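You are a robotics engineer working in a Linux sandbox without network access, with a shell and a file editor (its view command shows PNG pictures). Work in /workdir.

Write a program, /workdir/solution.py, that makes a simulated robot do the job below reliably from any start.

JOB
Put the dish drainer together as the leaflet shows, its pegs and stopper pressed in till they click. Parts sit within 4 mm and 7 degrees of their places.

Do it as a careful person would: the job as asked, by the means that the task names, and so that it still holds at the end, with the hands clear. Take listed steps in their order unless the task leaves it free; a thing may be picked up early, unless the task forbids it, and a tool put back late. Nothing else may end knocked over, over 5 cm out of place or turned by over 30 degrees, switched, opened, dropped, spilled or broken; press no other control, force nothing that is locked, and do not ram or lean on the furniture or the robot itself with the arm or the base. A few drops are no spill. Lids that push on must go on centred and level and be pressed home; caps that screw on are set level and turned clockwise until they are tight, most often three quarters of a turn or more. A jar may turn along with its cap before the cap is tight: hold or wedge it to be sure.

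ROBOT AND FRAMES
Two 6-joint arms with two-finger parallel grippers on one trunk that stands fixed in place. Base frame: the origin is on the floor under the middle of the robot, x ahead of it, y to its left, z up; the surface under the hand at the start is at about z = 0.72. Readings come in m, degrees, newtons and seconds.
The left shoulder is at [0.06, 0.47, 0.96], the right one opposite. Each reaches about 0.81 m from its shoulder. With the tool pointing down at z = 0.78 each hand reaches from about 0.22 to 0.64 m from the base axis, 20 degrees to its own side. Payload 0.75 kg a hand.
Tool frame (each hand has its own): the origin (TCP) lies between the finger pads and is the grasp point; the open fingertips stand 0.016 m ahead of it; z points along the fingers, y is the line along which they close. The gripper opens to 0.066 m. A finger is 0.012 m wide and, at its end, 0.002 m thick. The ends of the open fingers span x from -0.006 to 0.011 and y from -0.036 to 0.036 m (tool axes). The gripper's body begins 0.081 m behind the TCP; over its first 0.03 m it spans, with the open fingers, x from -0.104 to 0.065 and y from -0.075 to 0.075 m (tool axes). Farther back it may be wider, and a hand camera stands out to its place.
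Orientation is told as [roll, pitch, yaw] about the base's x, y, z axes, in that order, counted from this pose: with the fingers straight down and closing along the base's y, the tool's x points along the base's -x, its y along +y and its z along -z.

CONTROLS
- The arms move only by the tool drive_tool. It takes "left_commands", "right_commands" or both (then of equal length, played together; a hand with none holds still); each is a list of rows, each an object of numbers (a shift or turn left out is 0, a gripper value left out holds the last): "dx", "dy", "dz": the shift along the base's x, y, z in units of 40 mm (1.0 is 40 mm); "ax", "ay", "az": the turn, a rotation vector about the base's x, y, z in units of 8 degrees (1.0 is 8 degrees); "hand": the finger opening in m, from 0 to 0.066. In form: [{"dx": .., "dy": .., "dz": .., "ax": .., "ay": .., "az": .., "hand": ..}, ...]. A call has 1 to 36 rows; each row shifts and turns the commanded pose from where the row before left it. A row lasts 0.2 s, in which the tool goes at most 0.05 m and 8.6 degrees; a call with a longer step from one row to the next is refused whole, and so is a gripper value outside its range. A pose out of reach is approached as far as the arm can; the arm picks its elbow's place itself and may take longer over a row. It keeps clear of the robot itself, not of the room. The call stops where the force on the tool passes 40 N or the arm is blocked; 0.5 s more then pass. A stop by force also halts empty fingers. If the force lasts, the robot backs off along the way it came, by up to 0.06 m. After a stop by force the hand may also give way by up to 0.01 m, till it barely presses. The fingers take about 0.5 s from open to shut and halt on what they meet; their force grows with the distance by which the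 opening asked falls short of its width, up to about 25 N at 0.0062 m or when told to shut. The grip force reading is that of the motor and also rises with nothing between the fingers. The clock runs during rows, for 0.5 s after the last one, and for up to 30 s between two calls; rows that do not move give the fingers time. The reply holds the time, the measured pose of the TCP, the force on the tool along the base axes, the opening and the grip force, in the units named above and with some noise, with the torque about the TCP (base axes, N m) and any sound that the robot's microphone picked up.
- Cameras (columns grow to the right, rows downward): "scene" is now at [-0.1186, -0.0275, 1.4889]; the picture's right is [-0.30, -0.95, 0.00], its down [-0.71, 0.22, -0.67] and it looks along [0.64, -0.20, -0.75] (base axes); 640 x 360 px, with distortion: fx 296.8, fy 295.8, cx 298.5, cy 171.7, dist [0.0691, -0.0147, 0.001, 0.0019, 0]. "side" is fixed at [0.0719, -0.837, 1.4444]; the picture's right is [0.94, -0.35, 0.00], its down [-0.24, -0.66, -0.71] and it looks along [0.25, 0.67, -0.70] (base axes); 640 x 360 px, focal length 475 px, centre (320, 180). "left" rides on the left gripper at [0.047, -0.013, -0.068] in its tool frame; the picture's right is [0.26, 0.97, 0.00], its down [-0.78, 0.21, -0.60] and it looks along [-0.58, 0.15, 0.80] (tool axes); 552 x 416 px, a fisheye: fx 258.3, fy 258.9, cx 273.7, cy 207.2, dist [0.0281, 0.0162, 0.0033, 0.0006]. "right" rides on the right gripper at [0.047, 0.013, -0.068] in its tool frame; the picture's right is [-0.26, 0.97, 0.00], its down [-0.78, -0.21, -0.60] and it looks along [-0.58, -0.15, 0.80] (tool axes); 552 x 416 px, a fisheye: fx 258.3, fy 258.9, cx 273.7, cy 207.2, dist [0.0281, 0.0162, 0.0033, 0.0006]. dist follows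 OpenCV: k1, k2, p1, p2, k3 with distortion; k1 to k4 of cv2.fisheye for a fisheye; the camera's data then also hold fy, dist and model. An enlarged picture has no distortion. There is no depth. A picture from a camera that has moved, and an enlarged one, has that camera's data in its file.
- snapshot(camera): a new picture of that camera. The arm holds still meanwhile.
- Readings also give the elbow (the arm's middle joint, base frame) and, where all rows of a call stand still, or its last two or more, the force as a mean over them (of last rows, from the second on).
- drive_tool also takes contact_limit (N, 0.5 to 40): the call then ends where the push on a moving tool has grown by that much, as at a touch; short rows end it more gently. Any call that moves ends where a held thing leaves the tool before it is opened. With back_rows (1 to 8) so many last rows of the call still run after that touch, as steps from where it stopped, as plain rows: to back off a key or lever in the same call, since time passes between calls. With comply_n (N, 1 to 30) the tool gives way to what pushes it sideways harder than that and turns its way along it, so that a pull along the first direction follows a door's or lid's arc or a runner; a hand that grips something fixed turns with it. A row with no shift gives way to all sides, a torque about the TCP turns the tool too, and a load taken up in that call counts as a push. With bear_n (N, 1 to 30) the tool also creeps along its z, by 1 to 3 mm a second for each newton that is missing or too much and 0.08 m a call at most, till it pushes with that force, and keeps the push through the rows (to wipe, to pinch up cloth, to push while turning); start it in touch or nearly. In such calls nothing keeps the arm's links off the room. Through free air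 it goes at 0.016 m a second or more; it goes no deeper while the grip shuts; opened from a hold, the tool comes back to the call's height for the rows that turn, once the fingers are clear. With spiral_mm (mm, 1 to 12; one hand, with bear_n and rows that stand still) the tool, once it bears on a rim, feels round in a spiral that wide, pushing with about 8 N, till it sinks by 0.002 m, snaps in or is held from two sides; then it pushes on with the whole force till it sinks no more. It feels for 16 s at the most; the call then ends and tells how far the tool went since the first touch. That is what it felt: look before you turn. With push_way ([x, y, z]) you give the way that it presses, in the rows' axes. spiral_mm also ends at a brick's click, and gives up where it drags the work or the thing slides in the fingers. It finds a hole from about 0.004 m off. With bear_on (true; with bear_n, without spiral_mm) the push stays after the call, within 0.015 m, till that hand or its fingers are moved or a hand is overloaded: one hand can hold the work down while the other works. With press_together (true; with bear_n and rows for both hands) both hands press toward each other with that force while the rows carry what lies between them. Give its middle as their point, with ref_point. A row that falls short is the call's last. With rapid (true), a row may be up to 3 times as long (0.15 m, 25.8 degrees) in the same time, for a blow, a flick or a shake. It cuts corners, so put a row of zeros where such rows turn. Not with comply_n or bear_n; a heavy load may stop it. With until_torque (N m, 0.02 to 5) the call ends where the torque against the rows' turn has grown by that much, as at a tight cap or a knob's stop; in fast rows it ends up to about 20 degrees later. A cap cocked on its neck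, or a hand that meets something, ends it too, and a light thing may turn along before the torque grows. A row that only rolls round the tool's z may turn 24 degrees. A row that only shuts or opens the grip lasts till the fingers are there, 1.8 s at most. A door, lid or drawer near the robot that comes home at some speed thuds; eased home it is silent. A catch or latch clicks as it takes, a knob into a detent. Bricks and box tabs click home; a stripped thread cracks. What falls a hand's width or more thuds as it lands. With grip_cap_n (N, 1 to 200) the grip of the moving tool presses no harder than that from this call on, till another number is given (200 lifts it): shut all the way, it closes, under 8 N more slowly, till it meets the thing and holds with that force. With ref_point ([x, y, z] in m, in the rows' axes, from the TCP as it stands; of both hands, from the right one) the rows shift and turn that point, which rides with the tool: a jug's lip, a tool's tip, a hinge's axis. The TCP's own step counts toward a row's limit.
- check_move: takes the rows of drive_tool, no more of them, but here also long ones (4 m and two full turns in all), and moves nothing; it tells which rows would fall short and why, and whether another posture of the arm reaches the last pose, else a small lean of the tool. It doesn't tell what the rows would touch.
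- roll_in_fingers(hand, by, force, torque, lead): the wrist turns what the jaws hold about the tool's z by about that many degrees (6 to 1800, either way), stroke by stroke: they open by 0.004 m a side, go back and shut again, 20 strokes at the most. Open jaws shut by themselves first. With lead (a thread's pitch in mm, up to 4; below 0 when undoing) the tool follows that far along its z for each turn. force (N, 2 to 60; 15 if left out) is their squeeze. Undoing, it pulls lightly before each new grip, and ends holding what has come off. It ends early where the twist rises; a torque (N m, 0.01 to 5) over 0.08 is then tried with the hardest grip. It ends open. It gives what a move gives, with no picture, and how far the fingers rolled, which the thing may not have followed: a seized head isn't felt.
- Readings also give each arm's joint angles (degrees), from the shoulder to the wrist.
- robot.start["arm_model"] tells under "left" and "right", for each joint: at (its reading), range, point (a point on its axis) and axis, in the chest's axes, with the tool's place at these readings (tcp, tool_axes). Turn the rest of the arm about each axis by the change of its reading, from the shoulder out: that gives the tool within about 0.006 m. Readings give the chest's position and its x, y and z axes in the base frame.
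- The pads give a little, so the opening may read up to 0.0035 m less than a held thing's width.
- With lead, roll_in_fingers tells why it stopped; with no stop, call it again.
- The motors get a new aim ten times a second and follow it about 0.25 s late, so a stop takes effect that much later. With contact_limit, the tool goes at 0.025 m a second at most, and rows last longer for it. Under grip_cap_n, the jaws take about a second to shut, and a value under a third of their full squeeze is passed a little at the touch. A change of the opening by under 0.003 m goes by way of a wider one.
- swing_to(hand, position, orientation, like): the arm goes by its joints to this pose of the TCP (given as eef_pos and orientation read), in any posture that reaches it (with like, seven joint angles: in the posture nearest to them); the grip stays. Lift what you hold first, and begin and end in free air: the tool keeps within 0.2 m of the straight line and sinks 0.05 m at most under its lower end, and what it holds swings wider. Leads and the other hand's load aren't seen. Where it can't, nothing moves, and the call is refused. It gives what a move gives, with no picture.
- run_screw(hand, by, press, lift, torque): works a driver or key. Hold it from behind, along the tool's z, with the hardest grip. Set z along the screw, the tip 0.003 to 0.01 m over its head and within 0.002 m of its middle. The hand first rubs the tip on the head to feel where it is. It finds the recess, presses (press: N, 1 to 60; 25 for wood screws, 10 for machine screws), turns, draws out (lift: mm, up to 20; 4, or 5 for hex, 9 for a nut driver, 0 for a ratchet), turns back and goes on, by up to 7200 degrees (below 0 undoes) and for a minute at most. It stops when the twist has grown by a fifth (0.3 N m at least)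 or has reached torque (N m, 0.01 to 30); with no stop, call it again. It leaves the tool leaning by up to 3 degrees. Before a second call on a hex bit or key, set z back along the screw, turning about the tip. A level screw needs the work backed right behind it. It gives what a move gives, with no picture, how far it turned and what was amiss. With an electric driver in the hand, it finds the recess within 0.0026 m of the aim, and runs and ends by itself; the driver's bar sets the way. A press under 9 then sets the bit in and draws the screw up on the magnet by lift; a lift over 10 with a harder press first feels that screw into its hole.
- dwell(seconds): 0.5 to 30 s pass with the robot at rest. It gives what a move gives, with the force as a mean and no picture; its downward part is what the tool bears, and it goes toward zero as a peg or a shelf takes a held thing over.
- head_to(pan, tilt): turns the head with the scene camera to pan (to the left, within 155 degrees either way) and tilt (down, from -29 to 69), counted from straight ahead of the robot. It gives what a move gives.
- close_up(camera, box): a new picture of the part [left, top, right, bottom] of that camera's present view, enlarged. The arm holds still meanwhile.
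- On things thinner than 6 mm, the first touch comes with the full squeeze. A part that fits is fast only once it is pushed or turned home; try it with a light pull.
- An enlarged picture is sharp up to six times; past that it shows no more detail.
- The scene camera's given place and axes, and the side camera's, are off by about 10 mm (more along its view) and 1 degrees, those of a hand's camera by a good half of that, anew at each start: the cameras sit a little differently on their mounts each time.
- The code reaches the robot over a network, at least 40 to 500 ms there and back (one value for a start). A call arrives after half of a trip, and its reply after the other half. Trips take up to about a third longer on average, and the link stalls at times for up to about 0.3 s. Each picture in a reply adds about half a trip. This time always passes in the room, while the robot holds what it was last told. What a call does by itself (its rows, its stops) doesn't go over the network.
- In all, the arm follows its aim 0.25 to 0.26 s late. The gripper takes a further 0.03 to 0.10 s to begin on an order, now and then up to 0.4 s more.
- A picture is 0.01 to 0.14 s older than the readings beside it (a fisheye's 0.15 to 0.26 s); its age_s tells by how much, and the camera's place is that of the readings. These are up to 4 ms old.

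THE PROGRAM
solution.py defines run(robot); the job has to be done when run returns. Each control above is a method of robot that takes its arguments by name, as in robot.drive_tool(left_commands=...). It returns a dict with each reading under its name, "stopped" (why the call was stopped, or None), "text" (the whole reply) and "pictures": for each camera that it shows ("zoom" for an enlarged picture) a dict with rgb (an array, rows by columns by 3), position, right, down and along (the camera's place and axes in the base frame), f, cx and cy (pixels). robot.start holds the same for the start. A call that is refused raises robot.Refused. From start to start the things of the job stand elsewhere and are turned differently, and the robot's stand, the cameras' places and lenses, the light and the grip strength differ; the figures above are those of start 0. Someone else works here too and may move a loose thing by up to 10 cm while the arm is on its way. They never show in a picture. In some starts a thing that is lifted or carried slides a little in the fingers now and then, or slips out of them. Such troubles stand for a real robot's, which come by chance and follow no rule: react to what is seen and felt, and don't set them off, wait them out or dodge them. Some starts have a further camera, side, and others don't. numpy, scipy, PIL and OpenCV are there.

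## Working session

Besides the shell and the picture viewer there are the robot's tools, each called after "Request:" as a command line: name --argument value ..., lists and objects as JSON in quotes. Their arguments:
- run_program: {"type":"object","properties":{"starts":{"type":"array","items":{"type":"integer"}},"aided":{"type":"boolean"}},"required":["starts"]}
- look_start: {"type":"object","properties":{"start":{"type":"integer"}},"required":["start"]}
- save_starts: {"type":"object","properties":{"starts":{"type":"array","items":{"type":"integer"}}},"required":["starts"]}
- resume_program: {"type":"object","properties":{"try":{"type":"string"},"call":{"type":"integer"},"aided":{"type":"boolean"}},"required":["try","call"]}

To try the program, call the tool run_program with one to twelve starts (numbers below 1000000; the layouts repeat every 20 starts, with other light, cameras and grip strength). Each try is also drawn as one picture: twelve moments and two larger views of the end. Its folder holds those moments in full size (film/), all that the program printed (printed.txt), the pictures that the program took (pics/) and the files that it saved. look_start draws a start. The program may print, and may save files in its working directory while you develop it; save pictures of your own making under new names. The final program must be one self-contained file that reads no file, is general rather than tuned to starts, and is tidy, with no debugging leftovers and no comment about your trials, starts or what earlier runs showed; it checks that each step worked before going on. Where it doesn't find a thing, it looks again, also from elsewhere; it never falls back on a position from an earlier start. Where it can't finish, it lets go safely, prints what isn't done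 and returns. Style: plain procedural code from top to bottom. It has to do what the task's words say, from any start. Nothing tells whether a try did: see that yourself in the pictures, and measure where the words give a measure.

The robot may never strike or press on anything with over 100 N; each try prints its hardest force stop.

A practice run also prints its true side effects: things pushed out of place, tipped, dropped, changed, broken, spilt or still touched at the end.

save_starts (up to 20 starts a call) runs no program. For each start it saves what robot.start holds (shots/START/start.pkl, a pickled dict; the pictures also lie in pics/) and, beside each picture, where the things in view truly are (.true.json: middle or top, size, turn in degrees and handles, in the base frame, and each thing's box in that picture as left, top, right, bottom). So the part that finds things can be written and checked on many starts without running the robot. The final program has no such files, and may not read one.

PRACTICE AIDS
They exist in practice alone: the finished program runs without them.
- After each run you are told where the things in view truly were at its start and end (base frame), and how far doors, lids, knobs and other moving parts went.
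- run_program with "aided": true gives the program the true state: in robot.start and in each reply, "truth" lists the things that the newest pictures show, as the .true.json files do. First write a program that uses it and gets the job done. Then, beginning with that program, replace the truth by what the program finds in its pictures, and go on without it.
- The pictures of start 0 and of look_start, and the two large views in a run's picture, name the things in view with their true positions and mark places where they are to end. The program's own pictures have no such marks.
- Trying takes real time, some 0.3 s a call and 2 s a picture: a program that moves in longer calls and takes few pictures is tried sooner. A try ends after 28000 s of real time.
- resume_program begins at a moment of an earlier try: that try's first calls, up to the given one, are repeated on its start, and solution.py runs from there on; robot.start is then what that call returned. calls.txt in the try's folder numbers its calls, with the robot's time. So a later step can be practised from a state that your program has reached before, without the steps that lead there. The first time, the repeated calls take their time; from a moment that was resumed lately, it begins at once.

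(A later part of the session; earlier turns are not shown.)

```bash
cd /workdir && sed -n 1900,2499p solution.py
```

```text
# How much of each joint's miss is made up for when a short move is repeated.
LASTING_SHARES = np.array([.15, .6, .15, .4, .25, .3])


def holes_off(pic, name):
    """A rail looks much the same a hole or two farther along; tells by how many holes its belief is off."""
    cameras, bodies = world()
    body, T = bodies.pop(name)

    def merit(k):
        U = T @ pose(EY * k * PITCH)
        result = fit([pic], lambda x: ([cameras[pic['camera']]], [(body, nudged(U, x)), *bodies.values()]),
                     part_spread('rail', U, 1, .7), [0], False)
        return 2 * result['good'][0] - result['seen'][0] + 15 * (k == 0)

    return max(range(-3, 4), key=merit)


def settle(name):
    """Corrects the beliefs by the knowledge that a loose part neither sinks into the ground nor floats."""
    body, T, height = SHAPES[kind_of(name)], place(name), SLOTS[name].start + 2
    gap = ground_gap(apply(T, body['cloud']))
    gap = gap if gap < 0 else max(0, gap_between([(body, T)], obstacles(*HANDS, name)))
    if MM < abs(gap) < 12 * MM and len(with_holder(kind_of(name), T)) == 1:
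        row = STATE['cov'][height].copy()
        gain = row / (row[height] + (1.5 * MM) ** 2)
        VALUES.update(corrected(-gain * gap))
        STATE['cov'] -= np.outer(gain, row)


def try_turns(pics, names):
    """The last of these parts, which is held, may have turned far between the pads; takes the turn that fits best."""
    name = names[-1]
    held = VALUES[name]
    pads = apply(held, ARMS[holder_of(name)]['grip']['point'])
    fits = []
    for turn in np.arange(-42, 43, 14) * DEG:
        VALUES[name] = pose(pads) @ turned(EY * turn) @ pose(-pads) @ held
        result = match(pics, names)
        fits.append((result['share'][-1] - .1 * abs(turn), corrected(result['x'])[name]))
    share, best = max(fits, key=lambda row: row[0])
    VALUES[name] = best if share > .6 else held


def see(name, cameras, helpers=(), points=None):
    """Looks at a part and at others that help to judge its place, with ever more doubt about any that is amiss.

    Tells whether the part is where it should be, or at least hidden."""
    pics = [take_picture(camera, corners(name, 25 * MM) if points is None else points) for camera in cameras]
    names = [*helpers, name]
    doubts = {n: list(DOUBTS if n in (name, 'tray') else DOUBTS[:1]) for n in names}
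    while True:
        amiss = next((n for n, verdict in absorb(pics, names).items() if verdict == 'amiss'), None)
        if amiss is None:
            break
        if holder_of(amiss) and len(doubts[amiss]) == 2:
            try_turns(pics, names)
        if doubts[amiss]:
            doubt_part(amiss, *doubts[amiss].pop(0))
            if PARTS[amiss]['seat']:
                doubt_part('tray', *DOUBTS[0])
        elif amiss == name:
            return False
        elif names == [amiss, name] and holder_of(name):
            forget('tray')
            raise Trouble('the tray is not where it was')
        else:
            names.remove(amiss)
    if name in loose_parts(*KIT):
        settle(name)
        if ground_gap(apply(place(name), SHAPES[kind_of(name)]['cloud'])) < -7 * MM:
            return False
    k = kind_of(name) == 'rail' and 'scene' in cameras and holes_off(pics[cameras.index('scene')], name)
    if k:
        VALUES[name] = VALUES[name] @ pose(EY * k * PITCH)
        doubt_part(name, *DOUBTS[0])
    return not k or absorb(pics, names)[name] != 'amiss'


def see_loose(name, cameras, helpers=()):
    if not see(name, cameras, helpers):
        if not holder_of(name):
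            refute(name)
        raise Trouble(f'the {name} is not where it was')


def is_holding(hand):
    arm = ARMS[hand]
    return arm['opening'] > .8 * MM and -5 * MM < arm['opening'] - arm['grip']['width'] < 3.5 * MM


def see_held(hand, cameras, helpers=(), points=None, slip=(.2, .5)):
    name = ARMS[hand]['holds']
    doubt_part(name, *slip)
    if not is_holding(hand) or not see(name, cameras, helpers, points):
        ARMS[hand]['unsure'] = True
        raise Trouble(f'the {name} has slipped in the {hand} hand')


def set_fingers(hand, opening):
    rows = [dict(hand=min(float(opening), WIDE)), dict(dz=0), dict(dz=0)]
    take_readings(STATE['robot'].drive_tool(**{hand + '_commands': rows}))


def peck(hand, start, goal, back, step, trim=np.zeros(6)):
    """Draws back along a direction, and goes from start to goal so that every joint takes up its play on the way.

    The trim is added to the joints' aims on that last stretch. Gives by how much each joint has missed the goal."""
    path = straight_line(hand, start, goal, step)
    change = path[-1] - joints_for(hand, start)
    slack = np.where(change > 0, 1, -1) * np.maximum(.35 * DEG - abs(change), 0)
    first = joints_for(hand, start) - slack
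    clear = joints_for(hand, shifted(tool_pose(hand), back * max(0, (start - tool_pose(hand))[:3, 3] @ back)))
    path = path - np.outer(np.clip(1 - np.arange(1, len(path) + 1) / (.5 * len(path)), 0, 1), slack)
    way_back = [(ARMS[hand]['q'] + clear) / 2, *(first + (clear - first) * s for s in (1, .55, .15, .03, 0, 0))]
    follow(hand, np.vstack([way_back, path]), trims=np.outer([0] * len(way_back) + [1] * len(path), trim))
    return ARMS[hand]['q'] - path[-1]


def pick_up(hand, name, grip, spin):
    """Takes a part from where it stands, or from the other hand."""
    arm, giver = ARMS[hand], holder_of(name)

    def target():
        return place(name) @ spin @ grip['taking']

    if not giver:
        make_way(hand, [target(), backed(target(), BACK)])
    arm['failed'].append(joints_for(hand, target()))
    arm['grip'] = grip
    travel(hand, backed(target(), BACK), grip['opening'])
    see_loose(name, [hand, giver or 'scene'], [] if giver else neighbours(name))
    if np.linalg.norm(difference(backed(target(), BACK), tool_pose(hand)) * [1, 1, 1, .1, .1, .1]) > 30 * MM:
        raise Trouble(f'the {name} has been moved')
    if hand_gap(hand, backed(target(), grip['bear']), grip['opening'], obstacles(hand, name)) < -2 * MM:
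        raise Trouble(f'there is no room to take the {name} this way')
    glide(hand, backed(target(), 22 * MM))
    see_loose(name, [hand])
    bias = target()[:3, 2] * grip['bear']
    for tolerance in (2, 2.4, 2.8, 4):
        aim = shifted(target(), bias)
        peck(hand, backed(aim, 20 * MM), aim, -aim[:3, 2], 4 * MM)
        bias += .6 * np.clip((target() - tool_pose(hand))[:3, 3], -4 * MM, 4 * MM)
        see_loose(name, [hand])
        miss = difference(inv(target()) @ tool_pose(hand), np.eye(4))
        if abs(miss[:3]).max() < tolerance * MM and np.linalg.norm(miss[3:]) < 1.3 * tolerance * DEG:
            break
    else:
        raise Trouble(f'the {hand} hand does not get to the {name}')
    in_hand, rise = inv(tool_pose(hand)) @ place(name) @ spin, lift_height(name)
    set_fingers(hand, 0)
    if not is_holding(hand):
        doubt_part(name, *DOUBTS[1])
        if not giver and place(name)[2, 2] < .95:
            forget(name)
        raise Trouble(f'the {hand} hand has missed the {name}')
    if giver:
        set_fingers(giver, ARMS[giver]['grip']['opening'])
        ARMS[giver]['holds'] = None
    arm.update(holds=name, unsure=False)
    pads, square = apply(in_hand, grip['point']), turn_between(in_hand[:3, :3] @ grip['across'], EY)
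    believe(name, pose(pads * [1, 0, 1], square) @ pose(-pads) @ in_hand, np.zeros((6, 6)))
    doubt_part(name, 1, 2.5)
    if giver:
        glide(giver, backed(tool_pose(giver), BACK), 6 * MM)
    else:
        glide(hand, raised(tool_pose(hand), rise), 4 * MM)
    see_held(hand, [hand])
    arm['failed'].pop()
    STATE['snapped'] = False


def let_go(hand):
    arm = ARMS[hand]
    name, T = arm['holds'], place(arm['holds'])
    set_fingers(hand, arm['grip']['opening'])
    arm['holds'] = None
    believe(name, T, part_spread(kind_of(name), T, 1.2, 2))


def put_down(hand, T):
    """Sets the held part down at a free place."""
    name = ARMS[hand]['holds']
    make_way(hand, [T @ inv(VALUES[name]), raised(T, .08) @ inv(VALUES[name])])
    travel(hand, raised(T, 25 * MM) @ inv(VALUES[name]))
    doubt_part(name, .7, 1.5)
    see(name, [hand, 'scene'])
    glide(hand, raised(T, -2 * MM) @ inv(VALUES[name]), 2.5 * MM)
    let_go(hand)
    glide(hand, backed(tool_pose(hand), BACK), 6 * MM)
    doubt_part(name, *DOUBTS[0])
    see_loose(name, [hand, 'scene'])


def held_grip(hand):
    return dict(ARMS[hand]['grip'], holding=inv(VALUES[ARMS[hand]['holds']]), cost=0)


def set_aside(hand):
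    """Puts the held part down wherever that is easy."""
    name = ARMS[hand]['holds']
    spare = spare_station(hand, [held_grip(hand)], name)
    cost, k = best_pose(spare, 0)
    if cost == np.inf:
        raise Trouble(f'there is no room to put the {name} down')
    put_down(hand, spare['poses'][k])


def hand_over(giver, relay):
    name, taker = ARMS[giver]['holds'], OTHER[giver]
    tool = relay['pose'] @ inv(VALUES[name])
    make_way(giver, [tool])
    travel(giver, tool)
    see_held(giver, [giver, 'scene'], slip=(.7, 1.5))
    pick_up(taker, name, relay['grip'], relay['spin'])


def misfit(name, seat):
    """How far each foot of a part is from where it would be in the seat."""
    kind, T = seat[0], place(name)
    return apply(T, FEET[kind]) - apply(nearest_alike(kind, seat_pose(seat), T), FEET[kind])


def sits_well(name, seat):
    return (np.linalg.norm(misfit(name, seat), axis=1).max() < 3.2 * MM
            and angle(place(name)[:3, 2], seat_pose(seat)[:3, 2]) < 5.5 * DEG)


def tool_over(name, seat, height):
    """The pose of the tool that has the held part this high over its place in the seat."""
    return raised(nearest_alike(seat[0], seat_pose(seat), place(name)), height) @ inv(VALUES[name])


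def push(hand, goal, force):
    """Goes to a pose nearby, and bears straight down with about this force if it is held up."""
    start, q = ARMS[hand]['q'], joints_for(hand, goal)
    step = q - start - jacobian(hand, q)[2] * force / STIFFNESS
    way = np.sign(step) * (abs(step) > .1 * DEG)
    rows = 4 + int(np.linalg.norm(difference(goal, tool_pose(hand))[:3]) / (2.5 * MM))
    send(hand, [start + step * min(1, k / rows) + lead(hand, q, way) for k in range(1, rows + 3)])


def press_home(hand, name, seat):
    """Takes a part that has found its way in down to the bottom, pressing harder only where it sticks."""
    clicks, force, step = seat[0] in ROUND, 1.0, 4 * MM
    height = misfit(name, seat)[:, 2].mean()
    while not STATE['snapped'] and force < (4 if height > DEPTHS[seat[0]] - 3.5 * MM else 16 if clicks else 7):
        push(hand, tool_over(name, seat, max(height - step, -1.5 * MM)), force)
        sunk = height - misfit(name, seat)[:, 2].mean()
        height -= sunk
        if height < 1.5 * MM and force > 2 and not clicks:
            break
        if sunk < 1.5 * MM or height < 1.5 * MM:
            force += 2
        step = np.clip(2 * sunk, 2.5 * MM, 5 * MM if clicks else 16 * MM)
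    relax(hand)
    doubt_part('tray', .3, .5)


def draw_tray_nearer(hand, name, seat):
    """Slides a tray that stands too far off along the board, by the rail that has just gone in."""
    start = tool_pose(hand)
    push(hand, shifted(tool_over(name, seat, 0), -EX * (PULL + VALUES['tray'][0, 3])), 5)
    relax(hand)
    VALUES['tray'] = shifted(VALUES['tray'], (tool_pose(hand) - start)[:3, 3] * [1, 1, 0])
    doubt_part('tray', 4, 6)


def landmarks(seat):
    """What a seat is judged by: the parts that bear it, or else the tray and the far rail."""
    return bearers(seat) if seat[0] == 'hoop' else ['tray', *(bearers(seat) or filter(None, [part_in(('rail', 1))]))]


def steady_slant(hand, point):
    """The way up from a held point along which the arm gives most; coming down along it, the point lands best."""
    q, to_world = ARMS[hand]['q'], VALUES['robot']
    _, _, points, axes = chain(hand, q)
    motions = np.cross(axes, apply(inv(to_world), point) - points) @ to_world[:3, :3].T
    give = motions[:, 2] / STIFFNESS @ motions
    return np.r_[np.clip(.55 * give[:2] / give[2], -.45, .45), 1]


def insert(hand, name, seat, goal):
    """Brings the held part to its seat, pecks till it finds its way in under the cameras' eyes, and presses it home."""
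    kind, arm, depth = seat[0], ARMS[hand], DEPTHS[seat[0]]
    hover = raised(goal, depth + HOVER) @ inv(VALUES[name])

    def round_feet(size):
        return np.vstack([box(p, size) for p in apply(raised(seat_pose(seat), depth + 4 * MM), FEET[kind])])

    def have_a_look(*slip):
        see_held(hand, cameras, landmarks(seat), np.vstack([corners(name, 8 * MM), round_feet((.06, .06, .03))]), slip)
        if hand_gap(hand, tool_over(name, seat, 0), arm['grip']['width'], obstacles(*HANDS, name)) < -2.5 * MM:
            raise Trouble(f'there is no room to seat the {name} as it is held')

    def come_down(height, offset):
        touch = shifted(tool_over(name, seat, depth), offset)
        return peck(hand, shifted(touch, slant * 12 * MM), shifted(touch, slant * height), EZ, 2 * MM, trim)

    def goes_in():
        for _ in range(2):
            off = misfit(name, seat)
            if not STATE['snapped'] and (off[:, 2].mean() > depth - MM or abs(off[:, :2]).max() > 2.8 * MM):
                return False
            press_home(hand, name, seat)
            if STATE['snapped']:
                return True
            have_a_look(1, 2)
            if kind not in ROUND and misfit(name, seat)[:, 2].max() < 2 * MM:
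                return True
        return misfit(name, seat)[:, 2].max() < .45 * depth

    cameras = [hand, 'scene'] + [OTHER[hand]] * watch(OTHER[hand], round_feet((.02, .02, .004)), hover)
    arm['failed'].append(joints_for(hand, hover))
    travel(hand, hover)
    have_a_look(.7, 1.5)
    slant, trim, probe, dip, landings = steady_slant(hand, place(name)[:3, 3]), np.zeros(6), np.zeros(3), 5 * MM, []
    for misses in range(10):
        if kind == 'hoop' or misses % 2 == 0:
            trim = np.clip(trim - LASTING_SHARES * come_down(4 * MM, np.zeros(3)), -DEG, DEG)
            have_a_look(*((.4, 2) if misses else (.2, .5)))
        come_down(-dip, probe)
        landings.append(misfit(name, seat).mean(0) - probe)
        if goes_in():
            break
        probe = np.clip(RNG.normal(-.7 * np.mean(landings[-4:], 0), .4 * MM), -2 * MM, 2 * MM) * [1, 1, 0]
        dip = min(dip + max(0, landings[-1][2] - depth - MM) / 2, 10 * MM)
    else:
        raise Trouble(f'the {name} does not find its way in')
    for _ in range(3 if seat == ('rail', 0) and -VALUES['robot'][0, 3] > COMFORTABLE_REACH else 0):
        if VALUES['tray'][0, 3] > 6 * MM - PULL:
            draw_tray_nearer(hand, name, seat)
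            have_a_look(1, 1.5)
            press_home(hand, name, seat)
    leave_in_seat(hand, name, seat, cameras)
    arm['failed'].pop()


def note_seated(name, seat, T):
    PARTS[name]['seat'], STATE['searches'] = seat, 0
    believe(name, inv(VALUES['tray']) @ T, part_spread(seat[0], T, .4, .6))


def leave_in_seat(hand, name, seat, cameras):
    """Lets go of a part, and notes it as seated if it has clicked or is seen to sit well."""
    let_go(hand)
    if seat[0] in ROUND and STATE['snapped']:
        note_seated(name, seat, seat_pose(seat))
    elif seat[0] not in ROUND:
        height = misfit(name, seat)[:, 2].mean()
        VALUES[name] = raised(VALUES[name], -min(height, height / 2))
        doubt(name, pose_spread(EZ * height / 2 / MM, 0))
    glide(hand, backed(tool_pose(hand), BACK), 6 * MM)
    if not PARTS[name]['seat']:
        see_loose(name, cameras, landmarks(seat))
        if not sits_well(name, seat) or seat[0] in ROUND and misfit(name, seat)[0, 2] > .8 * MM:
            raise Trouble(f'the {name} does not sit well')
        note_seated(name, seat, place(name))


# ---------------------------------------------------------------- the job

# The left hand's x, y, yaw and tilt for its first views of the tray; the right hand's are their mirror images.
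FIRST_VIEWS = [(-.12, .17, 0, 0), (-.1, .12, 40, 20), (-.05, .12, -50, 25)]


def calibrate(hand):
    """Learns where this hand's camera and fingers truly are, from views of the fingers and the tray."""
    s, verdicts = SIDE[hand], []
    doubt_hand(hand)
    for (x, y, yaw, tilt), opening in zip(FIRST_VIEWS, (66, 40, 18)):
        R = about(2, (RNG.uniform(-4, 4) - 50 * s) * DEG) @ about(1, -tilt * DEG) @ about(2, yaw * s * DEG) @ DOWN
        travel(hand, pose([x, y * s, .17], R), opening * MM)
        pic = take_picture(hand)
        for names in [hand + ' finger 1', hand + ' finger -1'], ['tray']:
            verdicts += absorb([pic], names).values()
    park(hand)
    ARMS[hand]['calibrated'] = verdicts.count('seen') >= len(verdicts) - 1 and verdicts[-1] == 'seen'


def survey():
    """Looks over the table from the head, with the arms out of the way, for whatever is missing."""
    first = not STATE['framed']
    for hand in HANDS:
        if first:
            swing(hand, solve_joints(hand, pose([.33, .6 * SIDE[hand], 1.05], DOWN)))
        else:
            park(hand)
    if first:
        STATE['robot'].head_to(pan=-3 + RNG.uniform(-2, 2), tilt=52)
    pic = survey_picture()
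    if not PARTS['tray']['known']:
        find_tray(pic)
    if not FIXTURES:
        find_leaflet(pic)
    find_parts(pic, table_spots(), not first)
    STATE['surveyed'] = not missing(*KIT)


def get_ready():
    """Finds the tray and the parts, and calibrates both hands."""
    if not PARTS['tray']['known']:
        survey()
    for hand in HANDS:
        if not ARMS[hand]['calibrated']:
            calibrate(hand)
        if not ARMS[hand]['calibrated']:
            FIRST_VIEWS.append(FIRST_VIEWS.pop(0))
            raise Trouble(f"the {hand} hand's camera does not make out its fingers and the tray")


def bring_camera(points):
    """Brings a hand's camera, best the nearer one, to where it sees these points; gives the hand, if one gets there."""
    hands = sorted(HANDS, key=lambda h: np.linalg.norm(apply(VALUES['robot'], shoulder(h)) - points.mean(0)))
    return next((hand for hand in hands if watch(hand, points, tool_pose(OTHER[hand]))), None)


def look_closer(spot):
    """Searches round a spot with a hand's camera."""
    hand = bring_camera(box(spot + EZ * .02, (.04, .04, .03)))
    if hand:
        find_parts(take_picture(hand, box(spot + EZ * .04, (.16, .16, .1))), [spot], True)


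def look_in_seat(name, seat):
    """A part that has gone missing close to its seat may have dropped into it."""
    last_seen, T = VALUES[name], seat_pose(seat)
    believe(name, T, part_spread(seat[0], T, (1.5, 1.5, 3), 3))
    PARTS[name]['known'] = True
    pic = take_picture('scene', corners(name, 25 * MM))
    cameras, bodies = world()
    others = [body for other, body in bodies.items() if other != name]
    if colour_share(pic, cameras['scene'], seat[0], T, others) < .45 or absorb([pic], [name])[name] != 'seen':
        forget(name)
        VALUES[name] = last_seen


def take_stock(seat):
    """Makes sure of where the loose parts are. The hands go looking for any that the head does not see.

    After each search in vain for the part that is needed, the next one goes farther and takes likenesses less strictly.
    A slim part that has fallen is also looked at from a second side."""
    for name in loose_parts('stopper', 'rail', 'cup'):
        if not see(name, ['scene']):
            forget(name)
    if STATE['surveyed'] and loose_parts(seat[0]):
        return
    for hand in HANDS:
        park(hand)
    for name in missing(seat[0]):
        if name in VALUES and np.linalg.norm((VALUES[name] - seat_pose(seat))[:2, 3]) < 25 * MM:
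            look_in_seat(name, seat)
    if missing(*KIT):
        survey()
    last_seen = [place(name)[:3, 3] for name in missing(*KIT) if name in VALUES] or [np.zeros(3)]
    spots = sorted(table_spots(), key=lambda spot: np.linalg.norm(spot - last_seen, axis=1).min())
    for k, spot in enumerate(spots[:4 + 7 * STATE['searches']]):
        if missing(*KIT) and (k < 4 or not loose_parts(seat[0])):
            look_closer(spot)
    STATE['surveyed'] = True
    if not loose_parts(seat[0]):
        STATE['searches'] += 1
        raise Trouble(f'no {seat[0]} is to be seen')
    for name in loose_parts(seat[0]):
        hand = seat[0] in HOLDERS and place(name)[2, 2] < .95 and bring_camera(corners(name))
        if hand:
            see_loose(name, [hand, 'scene'])


def advance(seat):
    """Takes the next step towards filling a seat."""
    hand = next((hand for hand in HANDS if ARMS[hand]['holds']), None)
    if hand and seat[0] in ROUND and STATE['snapped']:
        return leave_in_seat(hand, ARMS[hand]['holds'], seat, [hand, 'scene'])
    if not PARTS['tray']['known']:
        return survey()
    if hand is None:
        take_stock(seat)
        for name in loose_parts(seat[0]):
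            if seat[0] not in ROUND and sits_well(name, seat):
                return note_seated(name, seat, place(name))
        return pick_up(*choose_pickup(seat))
    if ARMS[hand]['unsure'] or kind_of(ARMS[hand]['holds']) != seat[0]:
        return set_aside(hand)
    name, grip = ARMS[hand]['holds'], held_grip(hand)
    goal = seat_station(hand, [grip], name, seat)
    cost, k = best_pose(goal, 0)
    relay = choose_relay(hand, [(0, grip)], name, seat) if cost > RELAY_COST + 3 else dict(cost=np.inf)
    if relay['cost'] < cost:
        return hand_over(hand, relay) if relay['in_air'] else put_down(hand, relay['pose'])
    if cost == np.inf:
        return set_aside(hand)
    insert(hand, name, seat, goal['poses'][k])


def fill(seat):
    for _ in range(12):
        if not part_in(seat):
            advance(seat)
    if not part_in(seat):
        raise Trouble(f'no {seat[0]} gets to its seat')


def recover():
    """After a trouble: notes what the hands still hold, and takes them out of tight places."""
    for hand in HANDS:
        arm = ARMS[hand]
        if arm['holds'] and not is_holding(hand):
            believe(arm['holds'], place(arm['holds']), pose_spread(0, 0))
            forget(arm['holds'])
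            arm['holds'] = None
    for hand in sorted(HANDS, key=lambda h: bool(ARMS[h]['holds'])) if STATE['framed'] else []:
        arm, name = ARMS[hand], ARMS[hand]['holds']
        tight = gap_between(moving_bodies(hand, arm['q'], arm['opening']), obstacles(hand, name)) < 10 * MM
        with suppress(Trouble):
            if not name and arm['grip'] and (tight or not STATE['surveyed']):
                set_fingers(hand, max(arm['opening'], arm['grip']['opening']))
                glide(hand, backed(tool_pose(hand), BACK * .7), 5 * MM)
            elif name and tight and not (kind_of(name) in ROUND and STATE['snapped']):
                glide(hand, raised(tool_pose(hand), lift_height(name)), 3 * MM)
    for hand in HANDS:
        if not ARMS[hand]['holds'] and STATE['framed']:
            park(hand)
    for hand in HANDS:
        if ARMS[hand]['holds'] and ARMS[hand]['unsure']:
            ARMS[hand]['unsure'] = not see(ARMS[hand]['holds'], [hand, 'scene'])


def check_seat(name, seat):
    """Looks at a seated part from the head and, if that leaves doubt, from a hand; frees the seat if it sits badly."""
    as_left = VALUES[name]
    leaning_in_seat = part_spread(seat[0], as_left, .6, (2, 1, .5), EZ * 10 * MM)
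    believe(name, as_left, leaning_in_seat)
    if see(name, ['scene'], landmarks(seat)) and sits_well(name, seat):
        return
    believe(name, as_left, leaning_in_seat)
    if not see(name, [bring_camera(corners(name)) or 'scene'], landmarks(seat)):
        forget(name)
    elif not sits_well(name, seat):
        believe(name, place(name), part_spread(seat[0], place(name), 2, 3))
        PARTS[name]['seat'] = None


def check_assembly():
    """With the hands clear, looks once more at the parts that no click holds."""
    for seat in SEATS[::-1]:
        for hand in HANDS:
            park(hand)
        if part_in(seat) and seat[0] in ('hoop', 'cup', 'divider'):
            check_seat(part_in(seat), seat)


def clear_hand(hand):
    if ARMS[hand]['holds']:
        set_aside(hand)
    park(hand)


def attempt(step, *arguments):
    """Does a step, and tells whether it went without trouble."""
    try:
        step(*arguments)
        return True
    except (Trouble, STATE['robot'].Refused) as trouble:
        print('Trouble:', trouble)
        return False


def persist(times, step, *arguments):
    """Tries a step up to so many times, tidying up after each trouble; tells whether it worked."""
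    for _ in range(times):
        if attempt(step, *arguments):
            return True
        if not attempt(recover):
            attempt(recover)
    return False


def assemble():
    """Fills the seats in the leaflet's order, and tells whether all the parts sit well in the end."""
    for _ in range(3):
        if not all(persist(8, fill, seat) for seat in SEATS) or not persist(3, check_assembly):
            return False
        if all(part_in(seat) for seat in SEATS):
            return True
    return False


def run(robot):
    """Puts the dish drainer together; failing that, clears the hands and tells what is left."""
    STATE.update(robot=robot, framed=False, surveyed=False, searches=0, snapped=False)
    PARTS.update({name: dict(kind=name.split()[0], known=False, seat=None)
                  for name in ['tray'] + [f'{kind} {i + 1}' for kind, count in KIT.items() for i in range(count)]})
    start_beliefs(robot.start)
    if persist(7, get_ready) and assemble():
        print('The dish drainer is put together.')
        return
    for hand in HANDS if STATE['framed'] else []:
        persist(2, clear_hand, hand)
    print('Not done:', ', '.join(f'{kind} {i + 1}' for kind, i in SEATS if not part_in((kind, i))) or 'the last check')
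```

```bash
cd /workdir && ls runs/034_start906/ && ls runs/034_start906/pics | head -80 && head -60 runs/034_start906/calls.txt | cut -c1-220
```

```text
calls.txt
film
film.png
pics
printed.txt
solution.py
000_left.json
000_left.png
000_right.json
000_right.png
000_scene.json
000_scene.png
000_side.json
000_side.png
005_zoom.json
005_zoom.png
006_zoom.json
006_zoom.png
007_zoom.json
007_zoom.png
008_zoom.json
008_zoom.png
009_zoom.json
009_zoom.png
010_zoom.json
010_zoom.png
012_zoom.json
012_zoom.png
013_zoom.json
013_zoom.png
014_zoom.json
014_zoom.png
015_zoom.json
015_zoom.png
016_zoom.json
016_zoom.png
017_zoom.json
017_zoom.png
021_left.json
021_left.png
025_left.json
025_left.png
029_left.json
029_left.png
036_right.json
036_right.png
040_right.json
040_right.png
044_right.json
044_right.png
051_right.json
051_right.png
055_right.json
055_right.png
059_right.json
059_right.png
066_right.json
066_right.png
070_right.json
070_right.png
073_right.json
073_right.png
077_zoom.json
077_zoom.png
078_zoom.json
078_zoom.png
079_zoom.json
079_zoom.png
080_zoom.json
080_zoom.png
084_zoom.json
084_zoom.png
085_zoom.json
085_zoom.png
087_zoom.json
087_zoom.png
090_right.json
090_right.png
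092_right.json
092_right.png
096_right.json
096_right.png
102_zoom.json
102_zoom.png
103_zoom.json
103_zoom.png
1 2.5 s swing_to
2 5.1 s swing_to
3 6.7 s head_to
4 7.1 s close_up
5 7.8 s close_up
6 8.4 s close_up
7 9.1 s close_up
8 9.7 s close_up
9 10.3 s close_up
10 10.9 s close_up
11 11.6 s close_up
12 12.2 s close_up
13 12.8 s close_up
14 13.4 s close_up
15 13.9 s close_up
16 39.1 s drive_tool
17 40.3 s swing_to
18 40.7 s snapshot
19 44.5 s drive_tool
20 45.6 s swing_to
21 46.1 s snapshot
22 51.1 s drive_tool
23 52.3 s swing_to
24 52.8 s snapshot
25 59.2 s drive_tool
26 60.4 s swing_to
27 66.1 s drive_tool
28 67.2 s swing_to
29 67.8 s snapshot
30 72.0 s drive_tool
31 73.2 s swing_to
32 73.6 s snapshot
33 78.6 s drive_tool
34 79.7 s swing_to
35 80.1 s snapshot
36 86.9 s drive_tool
37 88.0 s swing_to
38 94.0 s drive_tool
39 95.1 s swing_to
40 95.5 s snapshot
41 100.3 s drive_tool
42 101.5 s swing_to
43 101.9 s snapshot
44 106.1 s drive_tool
45 107.3 s swing_to
46 107.7 s snapshot
47 113.8 s drive_tool
48 114.9 s swing_to
49 121.2 s drive_tool
50 122.3 s swing_to
51 122.8 s snapshot
52 126.9 s drive_tool
53 128.0 s swing_to
54 128.4 s snapshot
55 132.3 s drive_tool
56 133.5 s swing_to
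57 133.9 s snapshot
58 140.2 s drive_tool
59 141.4 s swing_to
60 141.8 s close_up
```

```bash
cd /workdir && python3 -c "
from PIL import Image
import glob
fs=[f'runs/034_start906/pics/{n}.png' for n in ['021_left','025_left','029_left','036_right','040_right','044_right','051_right','055_right','059_right','066_right','070_right','073_right']]
W,H=552,416
im=Image.new('RGB',(W*3,H*4))
for i,f in enumerate(fs):
    im.paste(Image.open(f).convert('RGB'),((i%3)*W,(i//3)*H))
im.save('/tmp/cal906.png')
"; cat src/z_dev.py; sed -n 810,1075p solution.py
```

```text
# ---- development hooks
import pickle, time, os, sys, zlib
np.set_printoptions(precision=2, suppress=True, linewidth=220)
DEV = dict(n=0, pics=0, calls=0, log=[], t0=time.process_time(), clock=0)
class Spy:
    def __init__(s, r): s.r = r; s.start = r.start; s.Refused = r.Refused
    def __getattr__(s, n):
        def f(**kw):
            if DEV['clock'] > DEV.get('cap', 2300): raise RuntimeError('time cap')
            r = getattr(s.r, n)(**kw); DEV['calls'] += 1
            if 'clock' in r: DEV['clock'] = r['clock']
            if 'truth' in r: DEV['truth'] = list({(t['name'], tuple(np.round(t['centre'], 2))): t for t in (DEV.get('truth', []) if n == 'close_up' else []) + r['truth']}.values())
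            if any('out of reach' in k for k in r): say('REACH', [v for k, v in r.items() if 'out of reach' in k])
            if r.get('heard') or r.get('stopped'): say(n, 'HEARD', r.get('heard'), 'STOPPED', r.get('stopped'))
            for p in r.get('pictures', {}).values(): DEV['pics'] += 1; p['no'] = DEV['pics']
            DEV['log'].append((n, kw, {k: v for k, v in r.items() if k != 'pictures'}))
            return r
        return f
def say(*a): print(f"[{DEV['calls']} {DEV['clock']:.0f}s]", *a, flush=True)
def devstate():
    return dict(V=dict(VALUES), S=dict(SLOTS), P=PARTS, F=[(([k for k in HOLDERS if HOLDERS[k] is s] or ['leaflet'])[0], T) for s, T in FIXTURES], A=ARMS,
                ST={k: v for k, v in STATE.items() if k not in ('robot', 'survey', 'first survey')})
def devload(d):
    for a, b in ((VALUES, d['V']), (SLOTS, d['S']), (PARTS, d['P']), (ARMS, d['A'])): a.clear(); a.update(b)
    STATE.update({'searches': 0, **d['ST']}); FIXTURES[:] = [(HOLDERS.get(k, LEAFLET), T) for k, T in d['F']]
def meta(p): return {k: v for k, v in p.items() if k not in ('rgb', 'smooth', 'change') and not isinstance(k, tuple)}
def keep_look(n, pics, names):
    if DEV.get('save', True):
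        os.makedirs('looks', exist_ok=True)
        jp = [cv2.imencode('.jpg', np.ascontiguousarray(p['rgb'][:, :, ::-1]), [1, 96, cv2.IMWRITE_JPEG_SAMPLING_FACTOR, cv2.IMWRITE_JPEG_SAMPLING_FACTOR_444])[1] for p in pics]
        open(f"looks/{n}.pkl", 'wb').write(zlib.compress(pickle.dumps(dict(devstate(), pics=[meta(p) for p in pics], jp=jp, names=names, truth=DEV.get('truth'))), 1))
_survey_picture = survey_picture
def survey_picture():
    p = _survey_picture(); DEV['s'] = DEV.get('s', 0) + 1; keep_look(f"s{DEV['s']}", [p], []); say('survey', DEV['s']); return p
_absorb, _match, _follow = absorb, match, follow
def match(pics, names):
    r = _match(pics, names); DEV['res'].append((names, r)); return r
def absorb(pics, names, *a, **k):
    DEV['n'] += 1; DEV['res'] = []; t0 = time.process_time()
    if pics[0]['rgb'].shape[1] < 900: keep_look(DEV['n'], pics, names)
    before = {h: tool_pose(h) for h in HANDS}
    out = _absorb(pics, names, *a, **k)
    n, r = DEV['res'][0]
    s = ' '.join(f"{pics[t['view']]['camera'][0]}:{n[t['thing']].replace(' ','')}={t['good'].sum()}/{len(t['good'])}" for t in r['terms'])
    d = ' '.join(f"{h[0]}{np.linalg.norm(x[:3]) / MM:.1f}mm/{np.linalg.norm(x[3:]) / DEG:.2f}" for h in HANDS for x in [difference(tool_pose(h), before[h])] if any(p['camera'] == h for p in pics))
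    say(f"L{DEV['n']}", s, f"odd {r['odd']:.1f}", d, ' '.join(f'{k}:{v.upper()}' for k, v in out.items() if v != 'seen'), f'{time.process_time() - t0:.1f}s')
    DEV['log'].append(('look', DEV['n'], {h: (ARMS[h]['q'], joint_errors(h, ARMS[h]['q'], VALUES), tool_pose(h)) for h in HANDS}))
    DEV['res'] = []
    return out
def follow(hand, path, *a, **k):
    q0 = ARMS[hand]['q']; out = _follow(hand, path, *a, **k)
    DEV['log'].append(('follow', hand, (q0, np.array(path), ARMS[hand]['q'], np.zeros((2, 6)))))
    return out
def wrap(fn, before=None, after=None):
    f = globals()[fn]
    def g(*a, **k):
        if before: say(*before(*a, **k))
        out = f(*a, **k)
        if after and after(out, *a, **k): say(*after(out, *a, **k))
        return out
    globals()[fn] = g
def fitline():
    h = next((h for h in HANDS if ARMS[h]['holds']), None); seat = DEV.get('seat')
    if not h or not seat: return ''
    n = ARMS[h]['holds']; m = misfit(n, seat) / MM
    return f"{m.round(1).ravel()} tilt {(place(n)[:2, 2] / DEG).round(1)}" if abs(m[:, :2]).max() < 30 else ''
def last_force(h): return next(r for n, _, r in DEV['log'][::-1] if n == 'drive_tool')[h + '_contact_force']
def _adv(seat): DEV['seat'] = seat; return '=====', seat
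wrap('advance', _adv)
wrap('choose_pickup', None, lambda o, seat: ('PICK', o[0], o[1], o[2]['point'] / MM, 'z', (place(o[1]) @ o[3] @ o[2]['taking'])[:3, 2], 'at', place(o[1])[:3, 3] / MM, 'axis', place(o[1])[:3, 2]))
wrap('set_fingers', None, lambda o, h, w: ('fingers', h, round(w / MM), '->', round(ARMS[h]['opening'] / MM, 1)))
wrap('peck', None, lambda o, h, st, goal, *a, **k: ('PECK' if ARMS[h]['holds'] and (st - goal)[2, 3] > 12 * MM else 'peck', fitline() or (inv(goal) @ tool_pose(h))[:3, 3] / MM))
_swing = swing
def swing(h, q):
    before = chain(h, ARMS[h]['q'])[0]; _swing(h, q); d = difference(chain(h, ARMS[h]['q'])[0], before) / np.repeat([MM, DEG], 3)
    if abs(d).max() > 2: say('SWING moved', h, d)
wrap('steady_slant', None, lambda o, *a: ('slant', o))
wrap('push', None, lambda o, h, goal, f: ('push', f, fitline(), last_force(h)))
wrap('see_held', None, lambda o, *a, **k: ('held', fitline()))
wrap('hand_over', lambda h, r: ('HANDOVER', h, round(r['cost'], 1), r['grip']['point'] / MM))
wrap('put_down', lambda h, T: ('PUTDOWN', h, T[:3, 3] / MM, T[:3, 2]))
wrap('insert', lambda h, n, seat, G: ('INSERT', h, n, 'z', (G @ inv(VALUES[n]))[:3, 2], 'q', (joints_for(h, G @ inv(VALUES[n])) / DEG).round(0)))
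wrap('survey', None, lambda o: ('surveyed; missing', [n for n, p in PARTS.items() if not p['known']]))
wrap('look_closer', lambda s: ('LOOKCLOSER', s))
wrap('set_aside', lambda h: ('SETASIDE', h))
wrap('draw_tray_nearer', lambda h, *a: ('DRAW', h, VALUES['tray'][:2, 3] / MM))
wrap('leave_in_seat', None, lambda o, h, n, seat, c: ('SEATED', n, (misfit(n, seat) / MM).round(1).ravel(), 'tilt', (place(n)[:2, 2] / DEG).round(1), 'tray', (VALUES['tray'][:2, 3] / MM).round(1), round(rotvec(VALUES['tray'][:3, :3])[2] / DEG, 1)))
wrap('find_path', None, lambda o, *a: ('path', len(o)) if len(o) > 4 else ())
wrap('recover', lambda: ('RECOVER',))
wrap('try_turns', lambda *a: ('TRYTURNS',))
wrap('bring_camera', None, lambda o, p: ('BRING', o))
wrap('check_assembly', lambda: ('CHECK',))
_say = say; LINES = []
def say(*a):
    LINES.append(f"[{DEV['calls']} {DEV['clock']:.0f}s] " + ' '.join(str(x) for x in a)); DEV['out'].write(LINES[-1] + '\n'); DEV['out'].flush()
DEV['out'] = sys.stdout
_print = print
def print(*a, **k):
    if DEV['out'] is not sys.stdout: say('PRINT', *a)
    _print(*([f"[{DEV['calls']} {DEV['clock']:.0f}s]"] if DEV['out'] is not sys.stdout else []), *a, **k)
_run = run
def run(robot):
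    DEV['out'] = open('out.txt', 'w')
    try: _run(Spy(robot))
    except Exception:
        import traceback; print(traceback.format_exc()[-900:])
    finally:
        open('log.pkl', 'wb').write(zlib.compress(pickle.dumps([(n, a, {k: v for k, v in b.items() if k != 'text'} if isinstance(b, dict) else b) for n, a, b in DEV['log']]))); print('cpu', round(time.process_time() - DEV['t0']))


# ---------------------------------------------------------------- what the program believes
# The poses of the robot, its cameras and the parts, and the errors of the arms' readings, are
# the unknowns of one Kalman filter that every picture corrects.

VALUES, SLOTS, PARTS, FIXTURES = {}, {}, {}, []
DRIFT = np.array([.25, .25, .3, .5, .5, .5]) * DEG


def pose_spread(shift, turn, lever=(0, 0, 0)):
    """The root of a pose's covariance, where it turns about a point at lever from its origin."""
    root = spread(np.broadcast_to(shift, 3) * MM, np.broadcast_to(turn, 3) * DEG)
    root[:3] += np.cross(lever, root[3:].T).T
    return root


def doubt(name, root):
    STATE['cov'][SLOTS[name], SLOTS[name]] += root @ root.T


def believe(name, value, root):
    """Sets an unknown afresh."""
    if name not in SLOTS:
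        cov = STATE.get('cov', np.zeros((0, 0)))
        SLOTS[name] = slice(len(cov), len(cov) + len(root))
        STATE['cov'] = np.pad(cov, (0, len(root)))
    VALUES[name] = value
    STATE['cov'][SLOTS[name]] = STATE['cov'][:, SLOTS[name]] = 0
    doubt(name, root)


def corrected(x):
    values = dict(VALUES)
    for name, slot in SLOTS.items():
        if x[slot].any():
            values[name] = nudged(values[name], x[slot]) if values[name].ndim == 2 else values[name] + x[slot]
    return values


def doubt_hand(hand):
    """Sets the beliefs about an arm and its camera to what is known of them at the start."""
    errors = np.array([1.2, 1, 1.2, 3, 2.5, 2.5, 0, .08, .15, 1.5, 1.5, 0]) * DEG
    believe(hand + ' camera', ARMS[hand]['mount'], pose_spread(5.5, .6))
    believe(hand + ' tool', np.eye(4), pose_spread(3, 1.2))
    believe(hand + ' joints', np.zeros(12), spread(errors))
    believe(hand + ' drift', np.zeros(6), spread(DRIFT))


def start_beliefs(start):
    """Sets up the unknowns from the first readings and pictures."""
    take_readings(start)
    believe('robot', np.eye(4), pose_spread(0, 0))
    believe('tray', np.eye(4), pose_spread(0, 0))
    believe('scene camera', np.eye(4), pose_spread(12, 1.2))
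    for hand in HANDS:
        mount = inv(chain(hand, ARMS[hand]['q'])[0]) @ camera_pose(start['pictures'][hand])
        ARMS[hand].update(mount=mount, offsets=np.zeros((6, 8)), looked=ARMS[hand]['q'], holds=None, grip=None,
                          unsure=False, failed=[], calibrated=False)
        doubt_hand(hand)


def joint_errors(hand, q, values):
    joints = values[hand + ' joints']
    return joints[:6] + joints[6:] * loads(hand, q) + values[hand + ' drift']


def arm_poses(hand, q=None, values=VALUES):
    """Where the tool and the forearm truly are when the joints read q."""
    q = ARMS[hand]['q'] if q is None else q
    tool, forearm = chain(hand, q + joint_errors(hand, q, values))[:2]
    return values['robot'] @ tool @ values[hand + ' tool'], values['robot'] @ forearm


def tool_pose(hand, q=None):
    return arm_poses(hand, q)[0]


def joints_for(hand, T):
    """The readings at which the tool truly is at T; of many poses at once, less exactly."""
    true = solve_joints(hand, inv(VALUES['robot']) @ T @ inv(VALUES[hand + ' tool']))
    if true.ndim > 1:
        return true - joint_errors(hand, ARMS[hand]['q'], VALUES)
    return true - joint_errors(hand, true - joint_errors(hand, true, VALUES), VALUES)


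def holder_of(name):
    return next((hand for hand in HANDS if ARMS[hand]['holds'] == name), None)


def place(name, values=VALUES):
    """A part's pose in the world. Its unknown is its pose in the hand that holds it, or on the tray once seated."""
    hand = holder_of(name)
    if hand:
        return arm_poses(hand, values=values)[0] @ values[name]
    return values['tray'] @ values[name] if PARTS[name]['seat'] else values[name]


def ground_gap(points, far=.03):
    """How far the nearest of these points is from the table, the board and the tray's floor."""
    on_tray = apply(inv(VALUES['tray']), points)
    return min(clearance(GROUND, points, far).min(), clearance(TRAY_FLOOR, on_tray, far).min())


def hand_bodies(hand, tool, opening):
    bodies = {f'{hand} finger {side}': (FINGERS[side], tool @ pose(EY * side * opening / 2)) for side in (1, -1)}
    return {**bodies, hand + ' palm': (PALMS[hand], tool)}


def world(values=VALUES):
    """The pose of each camera, and the shape and pose of each body."""
    cameras = dict(scene=values['robot'] @ STATE['head'] @ values['scene camera'])
    bodies = dict(board=(BOARD, np.eye(4)), platform=(PLATFORM, values['robot']))
    bodies.update({f'fixture {i}': fixture for i, fixture in enumerate(FIXTURES)})
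    bodies.update({name: (SHAPES[part['kind']], place(name, values)) for name, part in PARTS.items() if part['known']})
    for hand in HANDS:
        tool, forearm = arm_poses(hand, values=values)
        cameras[hand] = tool @ values[hand + ' camera']
        bodies.update(hand_bodies(hand, tool, ARMS[hand]['opening']))
        bodies[hand + ' forearm'] = FOREARM, forearm
    return cameras, bodies


def let_time_pass():
    """The readings' errors change as the joints move, and no picture is quite exact."""
    for hand in HANDS:
        arm, slot = ARMS[hand], SLOTS[hand + ' drift']
        moved = abs(arm['q'] - arm['looked'])
        kept = np.exp(-(moved + .25 * moved.max()) / (20 * DEG))
        VALUES[hand + ' drift'] = VALUES[hand + ' drift'] * kept
        STATE['cov'][slot] *= kept[:, None]
        STATE['cov'][:, slot] *= kept
        doubt(hand + ' drift', spread(np.hypot(DRIFT * np.sqrt(1 - kept ** 2), .01 * DEG)))
        doubt(hand + ' camera', pose_spread(.03, .02))
        arm['looked'] = arm['q']
    doubt('scene camera', pose_spread(.03, .003))


def note_creep(hand, pic):
    """A camera's place tells whether its arm has crept since the last reading, once their steady offset is learnt."""
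    arm = ARMS[hand]
    read, told = chain(hand, arm['q'])[0], camera_pose(pic) @ inv(arm['mount'])
    frames = np.c_[np.eye(3), read[:3, :3]]
    arm['offsets'] += frames.T @ np.c_[frames, difference(told, read).reshape(2, 3).T]
    steady = frames @ np.linalg.solve(arm['offsets'][:, :6] + .04 * np.eye(6), arm['offsets'][:, 6:])
    arm['q'] = solve_joints(hand, nudged(told, -steady.T.ravel()))


def take_picture(camera, points=None):
    """A picture of a camera, enlarged round the given points of the world."""
    full = STATE['robot'].start['pictures'][camera]
    size = np.array(full['rgb'].shape[1::-1])
    low, high = np.zeros(2), size
    if points is not None:
        uv = np.clip(project(full, apply(inv(world()[0][camera]), points)), 0, size)
        half = np.clip(np.ptp(uv, axis=0) / 2 + 5, size / 12, size / 2)
        middle = np.clip((uv.min(0) + uv.max(0)) / 2, half, size - half)
        low, high = middle - half, middle + half
    if camera != 'scene' and ((high - low) / size).max() > .7:
        pic = STATE['robot'].snapshot(camera=camera)['pictures'][camera]
    else:
        frame = [int(v) for v in (*low, *high)]
        pic = STATE['robot'].close_up(camera=camera, box=frame)['pictures']['zoom']
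    if camera != 'scene':
        note_creep(camera, pic)
    return dict(pic, camera=camera)


def setting(pics, names):
    """The scene as a function of the unknowns, and the root of that share of their covariance which shows in it."""
    def scene(x):
        cameras, bodies = world(corrected(x))
        return ([cameras[pic['camera']] for pic in pics],
                [bodies[name] for name in names] + [body for name, body in bodies.items() if name not in names])

    def poses(x):
        cameras, bodies = scene(x)
        return [inv(camera) @ T for camera in cameras for _, T in bodies[:len(names)]]

    cov = STATE['cov']
    now = poses(np.zeros(len(cov)))
    H = np.zeros((6 * len(now), len(cov)))
    hands = {pic['camera'] for pic in pics} | {holder_of(name) for name in names}
    for name, slot in SLOTS.items():
        if name in ('robot', 'tray', *names) or name.split()[0] in hands:
            for i in range(slot.start, slot.stop):
                moved = poses(1e-5 * (np.arange(len(cov)) == i))
                H[:, i] = np.concatenate([difference(a, b) for a, b in zip(moved, now)]) / 1e-5
    H *= np.tile([1, 1, 1, .1, .1, .1], len(now))[:, None]
    variances, axes = np.linalg.eigh(H @ cov @ H.T)
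    keep = variances > (.02 * MM) ** 2
    return scene, cov @ H.T @ axes[:, keep] / np.sqrt(variances[keep])


def allowance(names):
    """The tray is white on white, and fewer of its edges show as the parts cast shadows on it."""
    return np.array([.2 if name == 'tray' and any(part['seat'] for part in PARTS.values()) else 0 for name in names])


def match(pics, names):
    """Fits the named bodies to the pictures: close by, by a search and, unless that goes well, one after the other."""
    scene, root = setting(pics, names)
    wanted = list(range(len(names)))

    def one_by_one():
        x, narrowed = np.zeros(len(root)), root
        for k in wanted:
            for i, pic in enumerate(pics):
                def single(dx):
                    cameras, bodies = scene(x + dx)
                    return cameras[i:i + 1], bodies
                step = fit([pic], single, narrowed, [k])
                if step['share'][0] > .5 and step['good'][0] > 25:
                    x, narrowed = x + step['x'], step['root']
        return x

    def goes_well(result):
        return all(t['good'].mean() > .62 - allowance(names)[t['thing']] * 1.6 or len(t['good']) < 40
                   for t in result['terms']) and result['odd'] < 4 and (result['share'] + allowance(names)).min() > .55

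    best = max((fit(pics, scene, root, wanted, rough) for rough in (False, True)), key=worth)
    if not goes_well(best) and len(pics) * len(names) > 1:
        best = max(best, fit(pics, scene, root, wanted, False, one_by_one()), key=worth)
    return dict(slid_along(pics, scene, root, wanted, best), before=root)


def accept(result):
    VALUES.update(corrected(result['x']))
    cov = STATE['cov'] - result['before'] @ result['before'].T + result['root'] @ result['root'].T
    STATE['cov'] = (cov + cov.T) / 2


def absorb(pics, names):
    """Corrects the beliefs by the pictures, unless a body in plain view isn't where it should be.

    Gives for each name whether the body was 'seen', 'hidden' or 'amiss'."""
    let_time_pass()
    verdict = dict.fromkeys(names, 'hidden')
    while names:
        result = match(pics, names)
        merit = (result['share'] + allowance(names)) * np.minimum(1, result['good'] / 20)
        worst = merit.argmin()
        if merit[worst] >= .5:
            accept(result)
            return {**verdict, **dict.fromkeys(names, 'seen')}
        if result['seen'][worst] > (120 if names[worst] == 'tray' else 45):
            return {**verdict, names[worst]: 'amiss'}
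        names = [name for name in names if name != names[worst]]
    return verdict


# ---------------------------------------------------------------- finding the parts

KIT = dict(peg=3, divider=1, cup=1, hoop=6, rail=2, stopper=1)
ROUND = 'stopper', 'peg'
TEAL_PARTS = 'stopper', 'peg', 'cup'
REFUTED = {kind: [] for kind in KIT}
COARSENESS = dict(cup=8, rail=8, divider=4, peg=4, hoop=4, stopper=2)

# The tilts (about its x and y, in degrees) at which each kind of part can rest; the first is upright.
RESTS = dict(cup=[(0, 0), (90, 0), (0, 90), (180, 0)], rail=[(0, 0), (0, 90)], divider=[(0, 0), (0, 90)],
             peg=[(0, 0), (90, 0)], hoop=[(0, 0), (90, 0)], stopper=[(0, 0), (47, 0), (113, 0)])
# And those at which it may lean on something else.
LEANS = dict(cup=[], rail=[(0, 45)], divider=[(0, 25), (0, 45), (0, 65)], peg=[(25, 0), (50, 0), (72, 0)],
             hoop=[(22, 0), (45, 0), (68, 0)], stopper=[(80, 0)])
```

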